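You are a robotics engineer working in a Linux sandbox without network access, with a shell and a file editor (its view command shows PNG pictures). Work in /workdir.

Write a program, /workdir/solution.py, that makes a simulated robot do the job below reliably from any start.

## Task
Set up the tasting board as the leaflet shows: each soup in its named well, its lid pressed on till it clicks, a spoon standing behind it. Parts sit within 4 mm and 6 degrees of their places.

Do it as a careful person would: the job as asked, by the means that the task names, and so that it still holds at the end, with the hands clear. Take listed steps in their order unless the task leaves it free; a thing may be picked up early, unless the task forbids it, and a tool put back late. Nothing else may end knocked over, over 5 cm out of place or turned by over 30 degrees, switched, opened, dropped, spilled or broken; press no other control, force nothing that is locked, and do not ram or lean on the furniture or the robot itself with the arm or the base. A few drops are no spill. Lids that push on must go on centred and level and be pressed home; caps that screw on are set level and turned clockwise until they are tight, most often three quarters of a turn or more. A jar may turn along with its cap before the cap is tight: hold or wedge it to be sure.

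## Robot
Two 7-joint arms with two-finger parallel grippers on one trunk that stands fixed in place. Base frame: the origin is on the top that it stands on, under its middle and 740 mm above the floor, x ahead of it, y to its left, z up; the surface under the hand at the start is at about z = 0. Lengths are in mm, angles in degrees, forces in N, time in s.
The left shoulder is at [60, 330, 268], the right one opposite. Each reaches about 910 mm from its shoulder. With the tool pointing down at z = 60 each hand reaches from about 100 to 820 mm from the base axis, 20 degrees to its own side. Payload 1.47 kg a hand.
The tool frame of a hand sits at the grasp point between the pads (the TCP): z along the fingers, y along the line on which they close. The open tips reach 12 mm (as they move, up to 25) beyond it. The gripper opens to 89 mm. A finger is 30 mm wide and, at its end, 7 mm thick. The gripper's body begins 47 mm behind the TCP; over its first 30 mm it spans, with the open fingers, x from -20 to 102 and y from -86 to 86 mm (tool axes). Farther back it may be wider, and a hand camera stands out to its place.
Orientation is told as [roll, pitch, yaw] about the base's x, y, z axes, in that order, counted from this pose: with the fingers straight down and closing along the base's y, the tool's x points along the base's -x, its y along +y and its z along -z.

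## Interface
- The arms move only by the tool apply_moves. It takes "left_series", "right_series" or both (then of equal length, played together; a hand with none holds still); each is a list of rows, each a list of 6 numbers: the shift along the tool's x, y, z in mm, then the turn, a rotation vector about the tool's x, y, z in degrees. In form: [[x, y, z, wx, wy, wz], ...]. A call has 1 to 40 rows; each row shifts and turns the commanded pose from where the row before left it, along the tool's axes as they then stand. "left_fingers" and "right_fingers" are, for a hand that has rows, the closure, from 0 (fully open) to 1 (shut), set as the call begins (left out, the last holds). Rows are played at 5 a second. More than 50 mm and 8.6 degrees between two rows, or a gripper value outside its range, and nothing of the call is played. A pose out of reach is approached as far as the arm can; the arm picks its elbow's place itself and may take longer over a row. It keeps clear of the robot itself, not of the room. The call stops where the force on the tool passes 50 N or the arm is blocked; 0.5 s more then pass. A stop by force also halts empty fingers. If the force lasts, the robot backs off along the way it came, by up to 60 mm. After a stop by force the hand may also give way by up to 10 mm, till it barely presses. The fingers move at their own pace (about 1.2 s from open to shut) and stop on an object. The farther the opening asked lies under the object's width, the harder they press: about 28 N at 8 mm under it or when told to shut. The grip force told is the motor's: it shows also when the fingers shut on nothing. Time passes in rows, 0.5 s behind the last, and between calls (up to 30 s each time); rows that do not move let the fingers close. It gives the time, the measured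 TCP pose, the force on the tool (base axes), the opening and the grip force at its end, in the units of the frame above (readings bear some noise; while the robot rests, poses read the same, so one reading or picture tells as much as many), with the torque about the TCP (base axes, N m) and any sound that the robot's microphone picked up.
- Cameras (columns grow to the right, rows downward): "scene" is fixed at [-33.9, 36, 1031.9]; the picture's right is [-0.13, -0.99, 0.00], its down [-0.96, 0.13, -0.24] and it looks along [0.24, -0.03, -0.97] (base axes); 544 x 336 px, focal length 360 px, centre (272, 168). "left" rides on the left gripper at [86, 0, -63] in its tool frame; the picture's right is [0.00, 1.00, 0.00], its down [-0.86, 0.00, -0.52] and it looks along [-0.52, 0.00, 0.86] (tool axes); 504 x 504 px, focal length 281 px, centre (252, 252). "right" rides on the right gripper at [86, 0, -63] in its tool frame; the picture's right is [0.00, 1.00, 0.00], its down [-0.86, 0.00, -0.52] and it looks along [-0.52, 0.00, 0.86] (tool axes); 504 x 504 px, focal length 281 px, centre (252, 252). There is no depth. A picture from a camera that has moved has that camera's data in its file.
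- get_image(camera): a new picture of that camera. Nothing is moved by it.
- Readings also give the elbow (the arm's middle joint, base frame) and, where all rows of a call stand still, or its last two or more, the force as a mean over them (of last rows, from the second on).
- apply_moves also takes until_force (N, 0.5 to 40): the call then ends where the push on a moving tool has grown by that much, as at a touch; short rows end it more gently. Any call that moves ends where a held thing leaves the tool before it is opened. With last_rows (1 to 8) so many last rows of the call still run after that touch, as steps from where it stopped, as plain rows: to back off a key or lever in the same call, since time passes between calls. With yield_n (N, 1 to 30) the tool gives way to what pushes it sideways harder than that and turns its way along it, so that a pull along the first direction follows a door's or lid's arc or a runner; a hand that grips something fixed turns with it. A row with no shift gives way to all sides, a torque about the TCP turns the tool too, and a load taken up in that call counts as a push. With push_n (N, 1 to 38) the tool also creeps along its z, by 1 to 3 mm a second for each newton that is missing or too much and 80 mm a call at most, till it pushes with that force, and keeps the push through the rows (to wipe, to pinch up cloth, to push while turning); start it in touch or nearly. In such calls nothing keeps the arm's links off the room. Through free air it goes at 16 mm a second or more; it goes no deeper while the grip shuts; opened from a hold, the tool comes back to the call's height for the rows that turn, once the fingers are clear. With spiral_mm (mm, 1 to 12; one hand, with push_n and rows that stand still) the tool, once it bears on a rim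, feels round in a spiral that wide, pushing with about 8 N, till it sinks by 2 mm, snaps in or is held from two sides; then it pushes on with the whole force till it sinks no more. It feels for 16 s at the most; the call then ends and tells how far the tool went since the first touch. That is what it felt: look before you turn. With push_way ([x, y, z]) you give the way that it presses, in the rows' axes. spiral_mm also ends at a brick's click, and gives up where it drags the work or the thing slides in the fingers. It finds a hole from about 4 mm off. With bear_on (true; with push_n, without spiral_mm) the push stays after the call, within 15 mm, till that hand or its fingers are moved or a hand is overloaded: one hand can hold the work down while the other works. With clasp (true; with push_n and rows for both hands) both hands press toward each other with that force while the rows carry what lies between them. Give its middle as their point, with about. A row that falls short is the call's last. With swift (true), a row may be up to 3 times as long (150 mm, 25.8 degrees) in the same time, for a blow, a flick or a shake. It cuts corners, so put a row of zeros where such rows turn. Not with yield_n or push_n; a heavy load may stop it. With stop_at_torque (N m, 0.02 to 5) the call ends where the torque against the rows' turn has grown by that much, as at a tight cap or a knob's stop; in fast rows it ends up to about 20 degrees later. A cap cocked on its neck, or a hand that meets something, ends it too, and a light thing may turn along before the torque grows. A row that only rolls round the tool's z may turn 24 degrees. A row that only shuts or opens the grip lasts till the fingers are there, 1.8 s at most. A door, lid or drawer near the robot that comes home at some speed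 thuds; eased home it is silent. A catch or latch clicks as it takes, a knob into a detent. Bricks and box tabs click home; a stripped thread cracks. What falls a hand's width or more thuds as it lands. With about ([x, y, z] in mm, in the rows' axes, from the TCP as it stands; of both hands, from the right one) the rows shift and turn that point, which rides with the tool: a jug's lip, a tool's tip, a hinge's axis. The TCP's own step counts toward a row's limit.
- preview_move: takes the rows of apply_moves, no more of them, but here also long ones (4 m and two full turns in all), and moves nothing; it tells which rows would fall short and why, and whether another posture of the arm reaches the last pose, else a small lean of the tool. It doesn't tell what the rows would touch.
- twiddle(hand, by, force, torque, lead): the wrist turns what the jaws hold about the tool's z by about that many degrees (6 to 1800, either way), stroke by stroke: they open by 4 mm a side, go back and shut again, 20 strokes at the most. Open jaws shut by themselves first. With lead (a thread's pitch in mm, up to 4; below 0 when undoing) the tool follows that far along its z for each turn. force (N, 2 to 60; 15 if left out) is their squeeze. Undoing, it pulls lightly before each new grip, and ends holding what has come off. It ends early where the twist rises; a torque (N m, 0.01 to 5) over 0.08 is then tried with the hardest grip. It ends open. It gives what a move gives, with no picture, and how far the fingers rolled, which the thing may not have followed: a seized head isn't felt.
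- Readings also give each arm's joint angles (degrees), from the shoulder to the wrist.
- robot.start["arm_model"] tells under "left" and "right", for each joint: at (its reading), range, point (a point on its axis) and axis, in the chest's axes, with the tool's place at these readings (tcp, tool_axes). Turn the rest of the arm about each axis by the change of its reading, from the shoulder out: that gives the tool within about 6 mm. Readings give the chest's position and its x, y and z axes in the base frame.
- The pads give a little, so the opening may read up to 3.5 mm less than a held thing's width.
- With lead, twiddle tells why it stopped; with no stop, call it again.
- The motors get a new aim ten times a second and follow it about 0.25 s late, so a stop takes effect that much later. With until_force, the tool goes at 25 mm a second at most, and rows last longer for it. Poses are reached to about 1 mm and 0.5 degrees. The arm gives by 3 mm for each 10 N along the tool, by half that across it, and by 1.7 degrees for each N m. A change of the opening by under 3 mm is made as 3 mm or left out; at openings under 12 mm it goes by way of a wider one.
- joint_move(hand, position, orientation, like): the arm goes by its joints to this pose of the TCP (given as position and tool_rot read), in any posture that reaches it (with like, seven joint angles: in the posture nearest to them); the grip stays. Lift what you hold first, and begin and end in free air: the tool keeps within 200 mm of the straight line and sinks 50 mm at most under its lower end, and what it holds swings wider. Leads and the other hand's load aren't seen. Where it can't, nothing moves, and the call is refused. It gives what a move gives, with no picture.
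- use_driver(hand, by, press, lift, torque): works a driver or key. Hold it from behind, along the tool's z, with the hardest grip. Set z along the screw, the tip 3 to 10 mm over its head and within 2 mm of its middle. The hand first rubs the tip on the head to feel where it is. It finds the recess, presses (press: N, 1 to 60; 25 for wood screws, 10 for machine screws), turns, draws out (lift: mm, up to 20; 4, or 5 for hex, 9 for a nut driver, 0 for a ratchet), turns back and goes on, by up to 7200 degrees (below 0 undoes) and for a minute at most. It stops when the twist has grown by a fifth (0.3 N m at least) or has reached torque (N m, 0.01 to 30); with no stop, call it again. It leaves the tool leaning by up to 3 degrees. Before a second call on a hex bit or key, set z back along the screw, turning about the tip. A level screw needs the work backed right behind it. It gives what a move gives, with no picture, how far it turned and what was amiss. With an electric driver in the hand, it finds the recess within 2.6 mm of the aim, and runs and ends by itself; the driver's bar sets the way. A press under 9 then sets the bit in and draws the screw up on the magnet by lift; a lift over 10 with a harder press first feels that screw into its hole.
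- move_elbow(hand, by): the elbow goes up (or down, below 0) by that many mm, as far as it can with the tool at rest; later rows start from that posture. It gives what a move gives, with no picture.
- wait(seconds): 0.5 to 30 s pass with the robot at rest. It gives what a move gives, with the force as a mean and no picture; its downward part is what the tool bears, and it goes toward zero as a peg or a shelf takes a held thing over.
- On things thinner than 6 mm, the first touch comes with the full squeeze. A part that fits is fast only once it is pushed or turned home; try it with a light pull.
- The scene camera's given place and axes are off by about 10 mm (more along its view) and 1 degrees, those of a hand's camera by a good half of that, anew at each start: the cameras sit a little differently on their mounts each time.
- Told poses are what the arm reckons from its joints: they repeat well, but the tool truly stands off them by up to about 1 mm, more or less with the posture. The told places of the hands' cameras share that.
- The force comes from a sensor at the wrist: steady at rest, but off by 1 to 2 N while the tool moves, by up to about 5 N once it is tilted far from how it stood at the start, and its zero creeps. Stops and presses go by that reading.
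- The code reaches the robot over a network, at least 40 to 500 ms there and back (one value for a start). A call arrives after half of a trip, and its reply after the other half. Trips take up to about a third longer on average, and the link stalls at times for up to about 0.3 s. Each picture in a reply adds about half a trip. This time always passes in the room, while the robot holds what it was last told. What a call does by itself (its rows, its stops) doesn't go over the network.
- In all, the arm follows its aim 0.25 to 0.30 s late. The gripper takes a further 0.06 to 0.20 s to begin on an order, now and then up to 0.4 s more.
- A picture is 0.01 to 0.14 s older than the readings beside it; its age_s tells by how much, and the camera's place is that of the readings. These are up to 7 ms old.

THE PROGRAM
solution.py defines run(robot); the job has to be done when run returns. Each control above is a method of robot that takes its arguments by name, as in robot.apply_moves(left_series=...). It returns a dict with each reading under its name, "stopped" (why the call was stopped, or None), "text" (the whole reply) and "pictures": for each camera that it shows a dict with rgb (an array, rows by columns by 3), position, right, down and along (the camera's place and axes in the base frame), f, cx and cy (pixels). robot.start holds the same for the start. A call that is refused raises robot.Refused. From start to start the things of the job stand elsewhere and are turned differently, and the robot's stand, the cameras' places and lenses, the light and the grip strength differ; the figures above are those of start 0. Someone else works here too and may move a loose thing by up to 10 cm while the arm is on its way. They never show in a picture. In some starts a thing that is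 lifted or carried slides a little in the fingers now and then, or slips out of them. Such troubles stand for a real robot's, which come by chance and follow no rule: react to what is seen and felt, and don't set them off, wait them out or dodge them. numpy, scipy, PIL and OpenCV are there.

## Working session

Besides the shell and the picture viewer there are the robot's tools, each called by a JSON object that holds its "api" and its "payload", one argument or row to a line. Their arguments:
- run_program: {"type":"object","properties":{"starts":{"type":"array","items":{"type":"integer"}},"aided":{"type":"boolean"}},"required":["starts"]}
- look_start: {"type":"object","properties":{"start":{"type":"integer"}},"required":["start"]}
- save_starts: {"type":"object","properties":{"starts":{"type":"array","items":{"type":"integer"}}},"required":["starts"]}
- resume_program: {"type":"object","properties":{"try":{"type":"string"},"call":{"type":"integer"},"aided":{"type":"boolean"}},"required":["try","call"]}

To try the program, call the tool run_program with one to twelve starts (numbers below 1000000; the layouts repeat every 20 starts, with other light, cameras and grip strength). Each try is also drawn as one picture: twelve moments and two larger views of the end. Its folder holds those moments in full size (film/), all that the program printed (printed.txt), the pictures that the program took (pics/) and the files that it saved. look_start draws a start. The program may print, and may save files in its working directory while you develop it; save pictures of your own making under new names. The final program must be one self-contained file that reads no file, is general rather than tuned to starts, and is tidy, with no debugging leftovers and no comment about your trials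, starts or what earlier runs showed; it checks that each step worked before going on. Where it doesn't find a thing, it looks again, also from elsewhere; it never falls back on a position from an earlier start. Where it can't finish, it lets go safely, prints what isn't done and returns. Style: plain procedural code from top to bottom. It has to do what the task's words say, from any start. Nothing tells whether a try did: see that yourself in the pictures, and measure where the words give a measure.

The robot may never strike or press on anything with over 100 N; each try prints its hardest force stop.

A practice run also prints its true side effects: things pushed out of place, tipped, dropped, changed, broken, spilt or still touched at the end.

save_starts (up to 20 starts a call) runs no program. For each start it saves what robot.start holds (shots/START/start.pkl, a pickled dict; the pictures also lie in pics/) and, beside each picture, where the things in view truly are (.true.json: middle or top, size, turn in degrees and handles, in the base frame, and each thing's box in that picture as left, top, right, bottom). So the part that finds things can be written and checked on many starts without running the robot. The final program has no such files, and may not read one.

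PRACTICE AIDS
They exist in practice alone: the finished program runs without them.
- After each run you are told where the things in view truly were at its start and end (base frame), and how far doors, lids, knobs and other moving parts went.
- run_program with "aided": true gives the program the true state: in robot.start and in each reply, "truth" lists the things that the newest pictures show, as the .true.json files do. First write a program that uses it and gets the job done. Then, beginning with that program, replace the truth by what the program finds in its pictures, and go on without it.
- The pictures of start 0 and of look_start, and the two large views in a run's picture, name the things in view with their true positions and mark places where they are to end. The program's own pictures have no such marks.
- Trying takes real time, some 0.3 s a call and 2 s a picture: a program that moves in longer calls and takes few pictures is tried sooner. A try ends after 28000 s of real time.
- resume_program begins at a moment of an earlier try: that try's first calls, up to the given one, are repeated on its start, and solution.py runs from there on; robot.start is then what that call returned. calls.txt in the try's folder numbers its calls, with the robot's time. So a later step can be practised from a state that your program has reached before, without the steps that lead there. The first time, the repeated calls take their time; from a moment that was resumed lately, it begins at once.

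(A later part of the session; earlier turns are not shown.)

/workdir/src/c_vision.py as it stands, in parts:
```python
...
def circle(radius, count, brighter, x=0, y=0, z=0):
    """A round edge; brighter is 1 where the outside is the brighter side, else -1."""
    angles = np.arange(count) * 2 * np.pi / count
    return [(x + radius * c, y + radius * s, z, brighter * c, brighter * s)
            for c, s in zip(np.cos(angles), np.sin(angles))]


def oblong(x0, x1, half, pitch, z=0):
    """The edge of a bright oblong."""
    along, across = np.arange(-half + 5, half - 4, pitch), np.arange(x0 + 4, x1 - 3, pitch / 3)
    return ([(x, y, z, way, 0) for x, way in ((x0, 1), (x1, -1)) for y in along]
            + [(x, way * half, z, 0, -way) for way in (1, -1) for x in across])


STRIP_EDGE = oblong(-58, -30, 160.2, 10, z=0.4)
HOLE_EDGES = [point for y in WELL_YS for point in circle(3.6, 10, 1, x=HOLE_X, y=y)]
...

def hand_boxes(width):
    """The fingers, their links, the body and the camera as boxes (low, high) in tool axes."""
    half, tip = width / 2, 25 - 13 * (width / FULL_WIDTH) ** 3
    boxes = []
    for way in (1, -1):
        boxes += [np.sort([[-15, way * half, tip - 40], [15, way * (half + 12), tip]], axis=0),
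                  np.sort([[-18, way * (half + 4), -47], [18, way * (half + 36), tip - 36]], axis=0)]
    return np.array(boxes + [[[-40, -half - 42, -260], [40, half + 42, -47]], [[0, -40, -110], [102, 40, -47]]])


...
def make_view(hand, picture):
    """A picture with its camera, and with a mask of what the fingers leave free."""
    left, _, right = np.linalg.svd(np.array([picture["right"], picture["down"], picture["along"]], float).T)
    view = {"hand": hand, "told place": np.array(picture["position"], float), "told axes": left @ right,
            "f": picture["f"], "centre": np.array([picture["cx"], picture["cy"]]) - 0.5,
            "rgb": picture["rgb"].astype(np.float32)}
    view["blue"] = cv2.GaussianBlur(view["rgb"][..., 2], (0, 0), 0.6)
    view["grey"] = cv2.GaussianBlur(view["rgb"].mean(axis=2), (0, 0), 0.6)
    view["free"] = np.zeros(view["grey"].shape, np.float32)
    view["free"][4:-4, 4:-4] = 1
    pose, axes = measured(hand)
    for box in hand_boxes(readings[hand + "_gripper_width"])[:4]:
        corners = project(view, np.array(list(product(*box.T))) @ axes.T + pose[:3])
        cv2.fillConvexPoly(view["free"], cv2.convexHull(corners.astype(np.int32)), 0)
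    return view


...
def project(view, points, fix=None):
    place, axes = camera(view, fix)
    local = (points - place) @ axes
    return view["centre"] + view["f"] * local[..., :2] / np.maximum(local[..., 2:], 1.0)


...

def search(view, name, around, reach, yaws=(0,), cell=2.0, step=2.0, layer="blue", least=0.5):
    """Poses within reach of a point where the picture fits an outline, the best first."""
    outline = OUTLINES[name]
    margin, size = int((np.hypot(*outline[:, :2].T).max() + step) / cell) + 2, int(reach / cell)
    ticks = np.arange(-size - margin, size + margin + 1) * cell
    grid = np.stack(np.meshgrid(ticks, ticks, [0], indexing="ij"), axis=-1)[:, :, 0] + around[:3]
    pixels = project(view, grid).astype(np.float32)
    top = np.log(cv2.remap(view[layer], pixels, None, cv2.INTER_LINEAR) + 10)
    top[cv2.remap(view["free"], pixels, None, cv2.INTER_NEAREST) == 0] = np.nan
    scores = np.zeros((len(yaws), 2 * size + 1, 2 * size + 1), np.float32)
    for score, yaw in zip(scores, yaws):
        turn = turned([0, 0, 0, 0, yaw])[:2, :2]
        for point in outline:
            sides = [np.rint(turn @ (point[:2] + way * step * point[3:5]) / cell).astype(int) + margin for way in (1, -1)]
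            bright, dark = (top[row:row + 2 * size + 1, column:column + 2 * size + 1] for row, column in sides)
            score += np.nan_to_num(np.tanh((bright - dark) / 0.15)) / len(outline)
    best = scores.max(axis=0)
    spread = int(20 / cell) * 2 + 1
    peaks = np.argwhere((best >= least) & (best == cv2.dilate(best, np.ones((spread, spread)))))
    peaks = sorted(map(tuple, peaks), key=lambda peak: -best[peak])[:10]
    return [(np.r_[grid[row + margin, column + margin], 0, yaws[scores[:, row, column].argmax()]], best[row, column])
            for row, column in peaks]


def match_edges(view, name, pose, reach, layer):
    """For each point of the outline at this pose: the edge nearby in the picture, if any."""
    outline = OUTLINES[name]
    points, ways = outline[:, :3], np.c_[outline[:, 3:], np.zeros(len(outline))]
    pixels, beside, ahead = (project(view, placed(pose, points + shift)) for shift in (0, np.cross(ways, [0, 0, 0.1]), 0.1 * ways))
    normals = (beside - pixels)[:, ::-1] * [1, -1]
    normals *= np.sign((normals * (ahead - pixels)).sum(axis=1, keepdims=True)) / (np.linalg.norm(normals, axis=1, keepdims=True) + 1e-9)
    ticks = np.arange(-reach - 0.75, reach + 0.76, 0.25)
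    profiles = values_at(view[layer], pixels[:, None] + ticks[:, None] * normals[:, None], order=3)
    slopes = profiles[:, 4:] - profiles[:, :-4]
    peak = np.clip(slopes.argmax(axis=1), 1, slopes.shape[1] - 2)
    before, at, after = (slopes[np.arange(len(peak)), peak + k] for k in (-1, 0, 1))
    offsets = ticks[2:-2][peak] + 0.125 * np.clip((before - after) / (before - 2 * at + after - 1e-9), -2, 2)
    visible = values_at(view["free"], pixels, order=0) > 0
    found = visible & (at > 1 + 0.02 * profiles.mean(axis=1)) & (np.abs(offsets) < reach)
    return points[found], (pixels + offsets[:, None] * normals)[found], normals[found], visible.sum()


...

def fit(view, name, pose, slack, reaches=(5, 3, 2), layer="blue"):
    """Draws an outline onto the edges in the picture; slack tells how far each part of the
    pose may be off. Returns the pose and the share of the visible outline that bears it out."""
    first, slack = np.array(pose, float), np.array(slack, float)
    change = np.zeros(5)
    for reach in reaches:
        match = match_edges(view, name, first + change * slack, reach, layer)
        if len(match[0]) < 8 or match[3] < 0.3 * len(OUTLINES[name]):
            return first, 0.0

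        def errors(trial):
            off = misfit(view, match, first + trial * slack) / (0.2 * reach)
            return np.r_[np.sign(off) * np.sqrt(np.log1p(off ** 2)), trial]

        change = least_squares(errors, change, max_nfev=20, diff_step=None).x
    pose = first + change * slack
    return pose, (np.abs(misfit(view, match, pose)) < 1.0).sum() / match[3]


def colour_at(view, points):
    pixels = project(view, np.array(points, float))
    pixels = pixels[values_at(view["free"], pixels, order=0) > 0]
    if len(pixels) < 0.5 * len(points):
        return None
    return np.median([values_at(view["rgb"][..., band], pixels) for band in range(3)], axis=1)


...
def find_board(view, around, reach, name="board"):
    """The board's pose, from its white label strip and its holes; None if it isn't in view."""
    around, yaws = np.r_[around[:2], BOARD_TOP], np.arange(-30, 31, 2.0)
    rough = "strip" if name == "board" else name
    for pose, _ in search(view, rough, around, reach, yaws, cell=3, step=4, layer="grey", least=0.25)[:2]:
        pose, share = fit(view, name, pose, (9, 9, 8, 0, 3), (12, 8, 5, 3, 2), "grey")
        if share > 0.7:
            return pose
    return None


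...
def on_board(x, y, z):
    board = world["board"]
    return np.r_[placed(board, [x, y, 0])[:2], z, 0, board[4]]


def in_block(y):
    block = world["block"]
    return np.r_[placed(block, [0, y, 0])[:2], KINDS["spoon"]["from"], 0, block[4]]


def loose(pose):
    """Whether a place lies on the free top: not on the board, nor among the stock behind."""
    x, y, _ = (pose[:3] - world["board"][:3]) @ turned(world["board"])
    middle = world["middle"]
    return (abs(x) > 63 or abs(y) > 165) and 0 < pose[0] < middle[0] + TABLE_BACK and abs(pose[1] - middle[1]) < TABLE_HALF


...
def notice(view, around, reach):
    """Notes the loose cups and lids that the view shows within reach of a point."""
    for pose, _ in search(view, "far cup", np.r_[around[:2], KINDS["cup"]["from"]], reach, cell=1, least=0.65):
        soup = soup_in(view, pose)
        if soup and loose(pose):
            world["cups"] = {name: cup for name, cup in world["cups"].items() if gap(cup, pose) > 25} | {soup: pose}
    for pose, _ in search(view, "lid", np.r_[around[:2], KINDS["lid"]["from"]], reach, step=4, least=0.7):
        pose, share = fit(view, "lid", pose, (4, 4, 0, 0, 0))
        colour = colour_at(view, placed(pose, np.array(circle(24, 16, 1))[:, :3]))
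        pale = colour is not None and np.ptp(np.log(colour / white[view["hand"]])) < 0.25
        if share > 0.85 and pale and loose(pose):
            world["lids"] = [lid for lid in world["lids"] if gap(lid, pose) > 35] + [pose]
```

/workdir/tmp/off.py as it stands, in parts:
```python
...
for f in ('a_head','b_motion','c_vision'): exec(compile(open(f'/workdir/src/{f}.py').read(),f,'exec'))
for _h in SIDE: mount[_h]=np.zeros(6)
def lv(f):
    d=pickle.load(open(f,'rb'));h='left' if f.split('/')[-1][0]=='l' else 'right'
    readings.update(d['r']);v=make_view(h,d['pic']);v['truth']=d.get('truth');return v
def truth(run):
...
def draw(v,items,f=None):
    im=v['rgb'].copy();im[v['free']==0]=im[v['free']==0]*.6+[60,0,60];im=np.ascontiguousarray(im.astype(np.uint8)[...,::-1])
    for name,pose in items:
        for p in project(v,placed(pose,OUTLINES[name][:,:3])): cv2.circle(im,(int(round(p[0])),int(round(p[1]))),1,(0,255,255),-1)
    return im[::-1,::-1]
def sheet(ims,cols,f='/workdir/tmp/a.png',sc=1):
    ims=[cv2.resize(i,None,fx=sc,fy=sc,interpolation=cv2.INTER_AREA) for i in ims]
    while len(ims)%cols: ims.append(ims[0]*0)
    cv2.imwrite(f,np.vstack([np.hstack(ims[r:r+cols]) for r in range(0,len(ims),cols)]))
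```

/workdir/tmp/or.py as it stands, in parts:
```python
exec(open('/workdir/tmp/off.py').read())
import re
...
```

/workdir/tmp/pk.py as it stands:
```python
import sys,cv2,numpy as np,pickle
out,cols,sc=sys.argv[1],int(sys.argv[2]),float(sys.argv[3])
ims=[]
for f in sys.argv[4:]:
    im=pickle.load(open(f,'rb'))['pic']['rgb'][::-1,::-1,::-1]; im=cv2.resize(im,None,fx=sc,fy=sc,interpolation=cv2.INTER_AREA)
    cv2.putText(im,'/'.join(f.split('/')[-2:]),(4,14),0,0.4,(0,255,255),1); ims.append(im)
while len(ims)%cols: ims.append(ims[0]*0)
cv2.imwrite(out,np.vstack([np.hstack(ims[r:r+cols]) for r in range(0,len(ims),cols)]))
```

```bash
cd /workdir && grep -A22 "== set_lid" runs/012_start3/log.txt | grep "PIC\|#\|push_n" | sed 's/ q \[[^]]*\]//' | cut -c1-190; N=$(grep -A12 "== set_lid" runs/012_start3/log.txt | grep PIC | awk '{printf "runs/012_start3/r%03d.pkl ", $1}'); python3 tmp/pk.py tmp/a.png 3 1.1 $N
```

```text
153 r PIC split d[0.3, -1.7, -113.3] z[9.0, 54.0] yaw64.0 tilt0 | lid d[-1.7, -1.7, -28.3] z[108.0, 126.0] yaw77.0 tilt0
   # cup [ 0.8 -0.6  0.   0.   0. ] 0.23
   # seat [ 0.8  0.8  2.6  0.1 -0.1]
160 r PIC split d[-1.4, -0.4, -84.3] z[9.0, 54.0] yaw65.0 tilt0 | lid d[-1.4, -0.4, -58.3] z[49.0, 67.0] yaw74.0 tilt0
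   # lid [0.6 0.3 3.4 0.  0. ] 0.35
163 r apply {'push_n': 12} [319.0, 33.8, 82.0] [0.2, 0.3, -75.0] F [-0.3, 1.7, 7.0] w 49.6 t 227.5 
164 r apply {'push_n': 20} [319.9, 35.3, 82.9] [0.3, 0.3, -75.1] F [0.3, -2.5, 19.6] w 43.2 t 229.3 
165 r apply {'push_n': 27} [320.2, 35.1, 81.8] [0.2, 0.1, -75.1] F [0.8, -6.4, 27.4] w 44.0 t 231.2 ['heard: snap']
168 r PIC split d[-1.2, 1.0, -111.3] z[9.0, 54.0] yaw65.0 tilt0 | lid d[-1.2, 1.0, -86.3] z[48.0, 66.0] yaw74.0 tilt0
   # choose_grip lid -> ('right', array([ 272.2, -352.9,    7.4,    0. ,    0. ]), array([ 272.2, -352.9,   34.4,    0. , -105. ]), array([ 318.7,  -46.9,   83.6,    0. , -105. ])) cpu 0.12
179 r PIC corn d[-0.7, -2.3, -113.4] z[9.0, 54.0] yaw180.0 tilt0 | lid d[-1.7, 2.7, -27.4] z[108.0, 127.0] yaw65.0 tilt1
   # cup [ 2.6 -3.9  0.   0.   0. ] 0.5
   # seat [-0.3  0.5  2.5  0.   0.1]
186 r PIC corn d[-2.6, 1.9, -83.8] z[9.0, 54.0] yaw179.0 tilt0 | lid d[-1.6, 1.9, -57.8] z[49.0, 67.0] yaw65.0 tilt0
   # lid [ 0.4 -0.4  3.4  0.   0. ] 0.5
189 r apply {'push_n': 12} [321.9, -49.3, 80.8] [0.0, 0.3, -104.9] F [-0.4, 0.7, 6.0] w 45.2 t 265.0 ['heard: snap']
191 r PIC corn d[-3.5, 3.6, -106.4] z[9.0, 54.0] yaw179.0 tilt0 | lid d[-3.5, 3.6, -81.4] z[48.0, 66.0] yaw66.0 tilt0
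   # choose_grip lid -> ('right', array([ 288.8, -233.7,    7.4,    0. ,    0. ]), array([ 288.8, -233.7,   34.4,    0. , -255. ]), array([ 319.3, -126.9,   83.6,    0. , -255. ])) cpu 0.11
193 r PIC lid d[0.6, 3.0, -80.9] z[0.0, 18.0] yaw83.0 tilt0
   # sight lid -120 -> [ 287.3 -233.4    7.4    0.     0. ] cpu 0.06
202 r PIC black d[-1.1, -0.9, -113.5] z[9.0, 54.0] yaw107.0 tilt0 | lid d[-1.1, 1.1, -25.5] z[111.0, 129.0] yaw82.0 tilt0
   # cup [-2.7 -4.   0.   0.   0. ] 0.58
   # seat [ 1.1  0.6  4.   0.2 -0.1]
209 r PIC black d[3.1, 3.4, -84.9] z[9.0, 54.0] yaw106.0 tilt0 | lid d[2.1, 3.4, -58.9] z[49.0, 67.0] yaw68.0 tilt0
   # lid [0.9 1.  3.4 0.  0. ] 0.81
212 r apply {'push_n': 12} [318.5, -130.2, 78.5] [-0.2, 0.2, 104.8] F [0.4, 0.5, 6.9] w 46.1 t 299.0 ['heard: snap']
214 r PIC black d[1.0, 3.1, -104.4] z[9.0, 54.0] yaw106.0 tilt0 | lid d[1.0, 3.1, -79.4] z[48.0, 66.0] yaw68.0 tilt0
   # choose_grip spoon -> ('right', array([ 396.5, -217.2,    6. ,    0. ,    7.6]), array([ 396.5, -217.2,   79. ,    0. ,  -82.4]), array([367.4, 113.5,  82. ,   0. , -89.6])) cpu 0.11
216 r PIC spoon d[-4.1, -0.9, -81.7] z[6.0, 97.0] yaw-84.0 tilt0
   # sight spoon 120 -> [ 393.9 -221.7    6.     0.     7.4] cpu 0.01
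```

View /workdir/tmp/a.png

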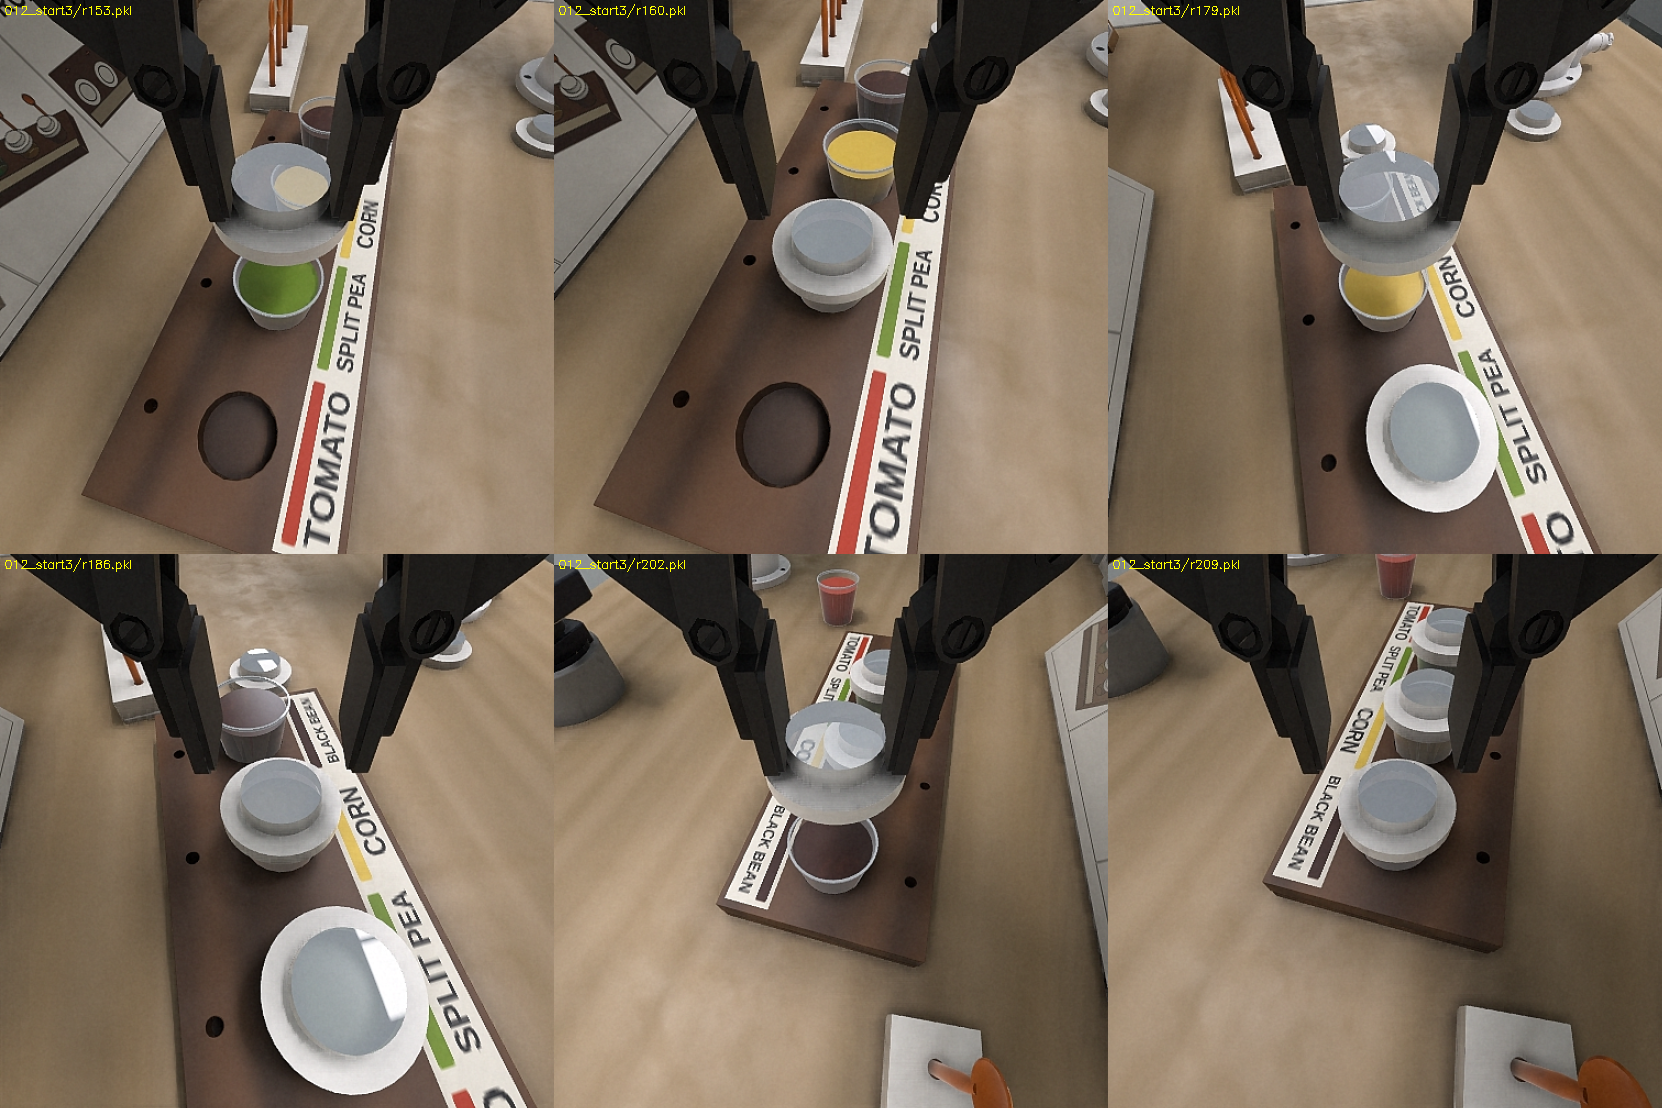

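```bash
cd /workdir && cp -r src tmp/src_v1 && cat > src/a_head.py <<'EOF'
"""Sets up the soup tasting board: cups into their wells, lids pressed on, spoons stood behind.

Lengths are in mm and angles in degrees, in the base frame. A pose is (x, y, z, pitch, yaw).
For a hand, the pitch leans the tool about the line on which its fingers close, and the yaw
counts on past half a turn, so that it also tells how far the wrist is wound.
"""
from itertools import product

import cv2
import numpy as np
from scipy.ndimage import map_coordinates
from scipy.optimize import least_squares
from scipy.spatial.transform import Rotation

SIDE = {"left": 1, "right": -1}
OTHER = {"left": "right", "right": "left"}
SHOULDER = {"left": np.array([60.0, 330, 268]), "right": np.array([60.0, -330, 268])}
TOOL_DOWN = np.diag([-1.0, 1.0, -1.0])
FULL_WIDTH = 88.8

# The board, in its own axes: x away from the label strip, y along the row of wells.
WELL_YS = (120, 40, -40, -120)
BOARD_TOP, HOLE_X = 22.6, 50.0
TABLE_HALF, TABLE_BACK = 600, 265   # the free top, counted from the board in its middle
BLOCK_YS = (66, 22, -22, -66)
BLOCK_TOP, BLOCK_FLOOR = 22.0, 6.0
BOWL_MIDDLE = 76.0                  # along a spoon, from the end of its handle
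CARRY_HEIGHT = 32.0                 # of a carried thing's underside: enough to clear the board
SOUP_HUES = {"tomato": 15, "corn": 51, "split pea": 75}
DARK_SOUP = "black bean"

# A thing's pose is that of its marked point: a cup's rim, a lid's flange, a spoon's lower end.
# Per kind: that point's height over the thing's underside, its height where the thing belongs,
# how far the TCP stands above it in the grip, the thing's radius, the opening before the grip,
# the opening asked for, and the opening with the thing in the grip.
KINDS = {
    "cup": {"depth": 44.2, "to": 53.2, "above": 6.0, "radius": 26.0, "open": 70, "shut": 46, "width": 50},
    "lid": {"depth": 7.4, "to": 56.6, "above": 27.0, "radius": 28.4, "open": 52, "shut": 28, "width": 37},
    "spoon": {"depth": 0.0, "to": 9.0, "above": 73.0, "radius": 3.0, "open": 30, "shut": 0, "width": 6},
}

readings = {}   # the robot's latest readings
replies = []    # what the robot has told of each move
aim = {}        # per hand: the commanded pose and the commanded tool axes
mount = {}      # per hand: how its camera really sits (a shift and a turn in the camera's axes)
white = {}      # per hand: the colour that white has in its camera
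world = {}      # what was last seen of the things on the table


def turned(pose):
    return Rotation.from_euler("yz", np.asarray(pose, float)[..., 3:5], degrees=True).as_matrix()


def placed(pose, points):
    """Points given in the axes of a thing at this pose, in the base frame."""
    return np.asarray(points, float) @ turned(pose).T + pose[:3]


def gap(a, b):
    return float(np.hypot(a[0] - b[0], a[1] - b[1]))


def at_height(pose, z):
    return np.r_[pose[:2], z, pose[3:]]


def raised(pose, by):
    return pose + np.array([0, 0, by, 0, 0])


class Stuck(Exception):
    """A step cannot be done; the text tells why."""


EOF
cat > src/b_motion.py <<'EOF'
# ---------------------------------------------------------------- moving the arms

def tool_axes(pose):
    return turned(pose) @ TOOL_DOWN


def bearing(hand, pose):
    out = np.asarray(pose)[..., :2] - SHOULDER[hand][:2]
    return np.degrees(np.arctan2(out[..., 1], out[..., 0]))


def winding(hand, pose):
    """How far the last joint is turned, from 0 at one end of its range to 360 at the other."""
    return SIDE[hand] * (np.asarray(pose)[..., 4] - bearing(hand, pose))


def within_reach(hand, poses):
    """Whether the arm takes these poses neither stretched, folded nor wound to its end."""
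    along = tool_axes(poses)[..., 2]
    flange = poses[..., :3] - 247 * along - SHOULDER[hand]
    depth = (flange * along).sum(axis=-1)
    span = np.hypot(depth, np.sqrt((flange ** 2).sum(axis=-1) - depth ** 2) - 76)
    apart = np.linalg.norm((flange + SHOULDER[hand] - SHOULDER[OTHER[hand]])[..., :2], axis=-1)
    return (span > 135) & (span < 630) & (apart > 230) & (np.abs(winding(hand, poses) - 180) < 148)


def measured(hand):
    """The hand's pose as it reads, with the yaw wound as it was commanded, and its axes."""
    place, turn = np.array(readings[hand + "_position"]), readings[hand + "_tool_rot"]
    axes = Rotation.from_euler("xyz", turn, degrees=True).as_matrix()
    wound = aim[hand][0][4] if hand in aim else bearing(hand, place) + SIDE[hand] * (readings[hand + "_joint angles"][6] + 180)
    yaw = np.degrees(np.arctan2(-axes[0, 1], axes[1, 1]))
    pitch = np.degrees(np.arctan2(-axes[2, 0], axes[2, 2]))
    return np.r_[place, pitch, yaw + 360 * round((wound - yaw) / 360)], axes @ TOOL_DOWN


def steps_along(start, waypoints, step, turn=7.5):
    """Poses from start through the waypoints, a row apart, easing in and out of each long leg."""
    poses = []
    for end in np.array(waypoints, float):
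        span = max(np.linalg.norm(end[:3] - start[:3]) / step, np.hypot(*(end[3:] - start[3:])) / turn)
        pace = np.ones(max(int(np.ceil(span)), 1))
        if span > 1.5 and 8 < step <= 50:
            pace = np.r_[0.4, pace, 0.4]
        poses += [start + (end - start) * part for part in np.cumsum(pace) / pace.sum()]
        start = end
    return np.array(poses)


def rows_for(hand, poses):
    place, axes = aim[hand][0][:3], aim[hand][1]
    rows = []
    for pose in poses:
        new_axes = tool_axes(pose)
        turn = Rotation.from_matrix(axes.T @ new_axes).as_rotvec(degrees=True)
        rows.append(np.r_[axes.T @ (pose[:3] - place), turn].tolist())
        place, axes = pose[:3], new_axes
    return {hand + "_series": rows}


def can_follow(robot, hand, waypoints):
    """Asks the robot whether the arm would get through the waypoints."""
    try:
        reply = robot.preview_move(**rows_for(hand, steps_along(aim[hand][0], waypoints, 300, 45)))
    except robot.Refused:
        return False
    return "fall short" not in reply["text"]


def move(robot, hand, waypoints, step=45, width=None, rest=0, **options):
    """Moves through the waypoints; returns why the arm stopped early, or None."""
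    poses = steps_along(aim[hand][0], waypoints, step)
    poses = np.vstack([poses] + [poses[-1:]] * rest)
    if width is not None:
        options[hand + "_fingers"] = float(np.clip(1 - width / FULL_WIDTH, 0, 1))
    for first in range(0, len(poses), 40):
        part = poses[first:first + 40]
        reply = robot.apply_moves(**rows_for(hand, part), **options)
        readings.update(reply)
        replies.append(reply["text"])
        stopped = reply["stopped"] or ("out of reach" if "out of reach" in reply["text"] else None)
        if not stopped:
            aim[hand] = part[-1], tool_axes(part[-1])
            continue
        nearest = part[np.argmin(np.linalg.norm(part[:, :3] - readings[hand + "_position"], axis=1))]
        nearest = at_height(nearest, readings[hand + "_position"][2])
        aim[hand] = nearest, tool_axes(nearest)
        if "row's line" not in stopped:
            aim[hand] = measured(hand)
        return stopped
    return None


def set_fingers(robot, hand, width):
    move(robot, hand, [aim[hand][0]], width=width)
    return readings[hand + "_gripper_width"]


def rise(robot, hand, z, step=30):
    """Goes straight up to that height, if the hand is lower."""
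    top = at_height(aim[hand][0], z)
    for _ in range(3):
        if aim[hand][0][2] < z - 0.5:
            move(robot, hand, [top], step)


def lower(robot, hand, pose, force, step=4):
    """Goes gently down to a pose, taking out what the arm lags sideways; tells of a touch."""
    for left, pace in ((10, 5), (0, step)):
        if aim[hand][0][2] > pose[2] + left + 0.5:
            lag = np.clip(aim[hand][0][:2] - measured(hand)[0][:2], -1.5, 1.5)
            if move(robot, hand, [pose + np.r_[lag, left, 0, 0]], pace, until_force=force):
                return True
    return False


def way_between(start, pose, height):
    """Waypoints from start to a pose, at that height or above, over the open middle of the table."""
    first, last = (at_height(place, max(place[2], height)) for place in (start, pose))
    way = [first, last, pose]
    if gap(first, last) > 90 or abs(first[4] - last[4]) > 20:
        way[1:1] = [np.r_[np.clip(place[0], 270, world["middle"][0] + 55), place[1:]] for place in (first, last)]
    return [place for place, before in zip(way, [start] + way) if np.abs(place - before).max() > 0.01] or [pose]


def travel(robot, hand, pose, height, step=45, width=None):
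    park(robot, OTHER[hand])
    return move(robot, hand, way_between(aim[hand][0], pose, height), step, width)


def park(robot, hand):
    """Takes the hand aside and sets the elbow upright, which keeps it away from the wall."""
    side, here = SIDE[hand], aim[hand][0]
    pose = np.array([350, side * max(side * world["middle"][1] + 400, 340), 330, 0, side * 90.0])
    if np.abs(here - pose).max() < 10:
        return
    clear = np.r_[np.clip(here[0], 270, world["middle"][0] + 55), here[1], max(here[2], 260), here[3:]]
    if np.abs(clear - here).max() > 1:
        move(robot, hand, [at_height(here, max(here[2], 190)), clear])
    joints = [-side * bearing(hand, pose), -25, 0, 125, 0, 80, winding(hand, pose) - 180]
    try:
        readings.update(robot.joint_move(hand=hand, position=pose[:3].tolist(), orientation=[0.0, 0.0, pose[4]], like=joints))
        aim[hand] = pose, tool_axes(pose)
        if readings["stopped"]:
            aim[hand] = measured(hand)
    except robot.Refused:
        move(robot, hand, [pose])


EOF
python3 - <<'EOF'
import re
s=open('/workdir/src/c_vision.py').read()
a=s.index('STRIP_EDGE ='); b=s.index('def hand_boxes')
s=s[:a]+'''def oval(length, width, count, x=0):
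    """The edge of a bright oval that is long in x."""
    angles = np.arange(count) * 2 * np.pi / count
    inward = -np.c_[np.cos(angles) / length, np.sin(angles) / width]
    inward /= np.linalg.norm(inward, axis=1, keepdims=True)
    return [(x + length / 2 * np.cos(a), width / 2 * np.sin(a), 0, *way) for a, way in zip(angles, inward)]


def handle(length, pitch):
    """The end of a spoon's handle and that much of its sides."""
    return ([point for point in circle(3, 20, -1) if point[0] < 0]
            + [(x, 3 * way, 0, 0, -way) for way in (1, -1) for x in np.arange(0, length, pitch)])


STRIP_EDGE = oblong(-58, -30, 160.2, 10, z=0.4)
HOLE_EDGES = [point for y in WELL_YS for point in circle(3.6, 10, 1, x=HOLE_X, y=y)]
WELL_EDGES = [point for y in WELL_YS for point in circle(20.7, 20, 1, y=y)]

# Each outline comes with the layer of the picture in which it shows best.
OUTLINES = {name: (layer, np.array(points, float)) for name, layer, points in (
    ("strip", "grey", STRIP_EDGE),
    ("board", "grey", STRIP_EDGE + HOLE_EDGES),
    ("bare board", "grey", STRIP_EDGE + HOLE_EDGES + WELL_EDGES),
    ("well", "grey", circle(20.7, 32, 1)),
    ("hole", "grey", circle(3.6, 20, 1)),
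    ("cup", "blue", circle(25.7, 32, -1) + circle(23.8, 32, 1)),
    ("far cup", "blue", circle(26.6, 24, -1) + circle(22.6, 24, 1)),
    ("lid", "blue", circle(28.4, 48, -1)),
    ("held lid", "blue", circle(18.2, 32, -1, z=10.6) + [point for point in circle(28.4, 48, -1, z=-7.4) if point[0] < -8]),
    ("block", "blue", oblong(-22, 22, 85, 8)),
    ("leaflet", "blue", [(0, y, 0, 1, 0) for y in range(-200, 201, 20)] + 3 * [(8, 214, 0, 0, -1), (8, -214, 0, 0, 1)]),
    ("tip", "orange", handle(7, 1.5)),
    ("bowl", "orange", [point for point in oval(30, 19, 32) if point[0] > -13]),
)}
NEARBY = [(x, y, 0) for x in (0, -4, 4) for y in (0, -4, 4)]


'''+s[b:]
s=s.replace('''    view["free"] = np.zeros(view["grey"].shape, np.float32)
''','''    balanced = cv2.GaussianBlur(view["rgb"], (0, 0), 0.6) * np.float32(255 / white[hand])
    hue = cv2.cvtColor(balanced, cv2.COLOR_RGB2HSV)[..., 0]
    view["orange"] = np.clip(balanced[..., 0] - 1.7 * balanced[..., 2], 0, 80) * np.clip((14 - np.abs(hue - 25)) / 4, 0, 1)
    view["free"] = np.zeros(view["grey"].shape, np.float32)
''')
s=s.replace('''        corners = project(view, np.array(list(product(*box.T))) @ axes.T + pose[:3])
        cv2.fillConvexPoly(view["free"], cv2.convexHull(corners.astype(np.int32)), 0)
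    return view
''','''        hide(view, np.array(list(product(*box.T))) @ axes.T + pose[:3])
    return view


def hide(view, points):
    """Masks the part of the picture that a body with these corners covers."""
    cv2.fillConvexPoly(view["free"], cv2.convexHull(np.clip(project(view, points), -5000, 5000).astype(np.int32)), 0)
''')
s=s.replace('step=2.0, layer="blue", least=0.5','step=2.0, least=0.5')
s=s.replace('''    outline = OUTLINES[name]
    margin,''','''    layer, outline = OUTLINES[name]
    margin,''')
s=s.replace('def match_edges(view, name, pose, reach, layer):','def match_edges(view, name, pose, reach):').replace('''    outline = OUTLINES[name]
    points, ways''','''    layer, outline = OUTLINES[name]
    points, ways''')
s=s.replace('reaches=(5, 3, 2), layer="blue"):','reaches=(5, 3, 2)):').replace('slack, reach, layer)','slack, reach)').replace('0.3 * len(OUTLINES[name])','0.3 * len(OUTLINES[name][1])')
s=s.replace(', diff_step=None','')
s=s.replace('''def colour_at(''','''def best_fit(view, name, pose, shifts, slack, reaches=(5, 3, 2)):
    """The best of the fits that begin at these shifts from the pose."""
    return max((fit(view, name, pose + np.r_[shift, 0, 0], slack, reaches) for shift in shifts), key=lambda result: result[1])


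def colour_at(''')
s=s.replace('step=4, layer="grey", least','step=4, least').replace('(12, 8, 5, 3, 2), "grey")','(12, 8, 5, 3, 2))')
s=s.replace('KINDS["spoon"]["from"]','BLOCK_FLOOR').replace('["from"]','["depth"]')
s=s.replace('''def loose(pose):
    """Whether a place lies on the free top: not on the board, nor among the stock behind."""
    x, y, _ = (pose[:3] - world["board"][:3]) @ turned(world["board"])
    middle = world["middle"]
    return (abs(x) > 63 or abs(y) > 165) and 0''','''def over_board(poses, margin=0):
    local = np.abs((poses[..., :3] - world["board"][:3]) @ turned(world["board"]))
    return (local[..., 0] < 63 + margin) & (local[..., 1] < 165 + margin)


def loose(pose):
    """Whether a place lies on the free top: not on the board, nor among the stock behind."""
    middle = world["middle"]
    return not over_board(pose) and 0''')
s=s.rstrip('\n')+'''


def lean_of(view, y, yaw):
    """Where the spoon behind the well at y enters the board, and how far its bowl stands from
    upright, in the axes of a hand at this yaw that faces it. None if no spoon stands there."""
    foot = np.r_[on_board(HOLE_X, y, BOARD_TOP)[:4], yaw]
    foot, foot_share = best_fit(view, "tip", foot, NEARBY, (3, 3, 0, 0, 0))
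    upright = np.r_[foot[:2], KINDS["spoon"]["to"] + BOWL_MIDDLE, -90, yaw]
    bowl, share = best_fit(view, "bowl", upright, 2 * np.array(NEARBY), (4, 4, 0, 0, 0), (10, 6, 4))
    if min(foot_share, share) < 0.4:
        return None
    return foot, (bowl[:3] - upright[:3]) @ turned(foot)


'''
open('/workdir/src/c_vision.py','w').write(s)
t=open('/workdir/tmp/off.py').read()
t=t.replace("for _h in SIDE: mount[_h]=np.zeros(6)","for _h in SIDE: mount[_h]=np.zeros(6);white[_h]=np.ones(3)*220").replace("readings.update(d['r']);v=","readings.update(d['r']);mount.update(d.get('mount',{}));white.update(d.get('white',{}));world.update(d.get('world',{}));v=").replace("OUTLINES[name][:,:3]","OUTLINES[name][1][:,:3]")
open('/workdir/tmp/off.py','w').write(t)
EOF
cat > tmp/ln.py <<'EOF'
exec(open('/workdir/tmp/off.py').read())
ims=[]
for f in sorted(glob.glob('/workdir/runs/013_start[26]/r*.pkl')):
    v=lv(f);p,ax=measured('right')
    if 'board' not in world or abs(p[2]-150)>3: continue
    y=min(WELL_YS,key=lambda y:gap(on_board(30,y,0),p));t0=time.time();r=lean_of(v,y,p[4])
    t=min([t for t in v['truth'] if t['name']=='tasting spoon'],key=lambda t:gap(t['centre'],p));B=[t for t in v['truth'] if 'board' in t['name']][0]
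    print(f[-18:],round(p[4]),r and (r[0]-on_board(50,y,22.6))[:2],r and r[1][:2],t['tilt'],-(np.array(t['centre'])-B['centre']-[49,y,0])[:2]*76/45,round(time.time()-t0,2))
    if r:
        im=draw(v,[('tip',r[0]),('bowl',np.r_[placed(r[0],r[1])[:2],85,-90,p[4]])]);o=np.dstack([v['orange']*3]*3).astype(np.uint8)[::-1,::-1]
        ims.append(np.hstack([im[230:340,200:300],o[230:340,200:300]]))
sheet(ims,4,sc=2.2)
EOF
python3 tmp/ln.py
```

```text
13_start2/r041.pkl -180 [ 0.25 -0.01] [4.75 0.76] 1 [1.69 1.69] 0.17
13_start6/r033.pkl -180 [ 0.43 -0.58] [2.54 1.65] 2 [1.69 1.69] 0.21
13_start6/r077.pkl -180 [0.53 0.25] [ 0.66 -8.29] 7 [-0.   -6.76] 0.2
13_start6/r107.pkl -180 [0.74 0.46] [-0.06 -8.16] 7 [-1.69 -6.76] 0.19
13_start6/r136.pkl -180 [0.54 0.45] [ 3.27 -1.52] 1 [ 1.69 -1.69] 0.24
13_start6/r158.pkl -180 [ 0.72 -0.37] [3.57 0.29] 1 [1.69 1.69] 0.18
13_start6/r227.pkl -180 [ 0.91 -0.6 ] [-1.7   8.04] 7 [-3.38  6.76] 0.24
13_start6/r257.pkl -180 [-2.52  1.32] [-0.57 -4.06] 4 [-0.   -5.07] 0.19
13_start6/r277.pkl -180 [ 1.25 -0.11] [ 1.31 -1.17] 1 [-1.69 -1.69] 0.19
13_start6/r293.pkl -180 [ 1.21 -0.08] [ 0.1  -8.54] 7 [-1.69 -6.76] 0.23
```

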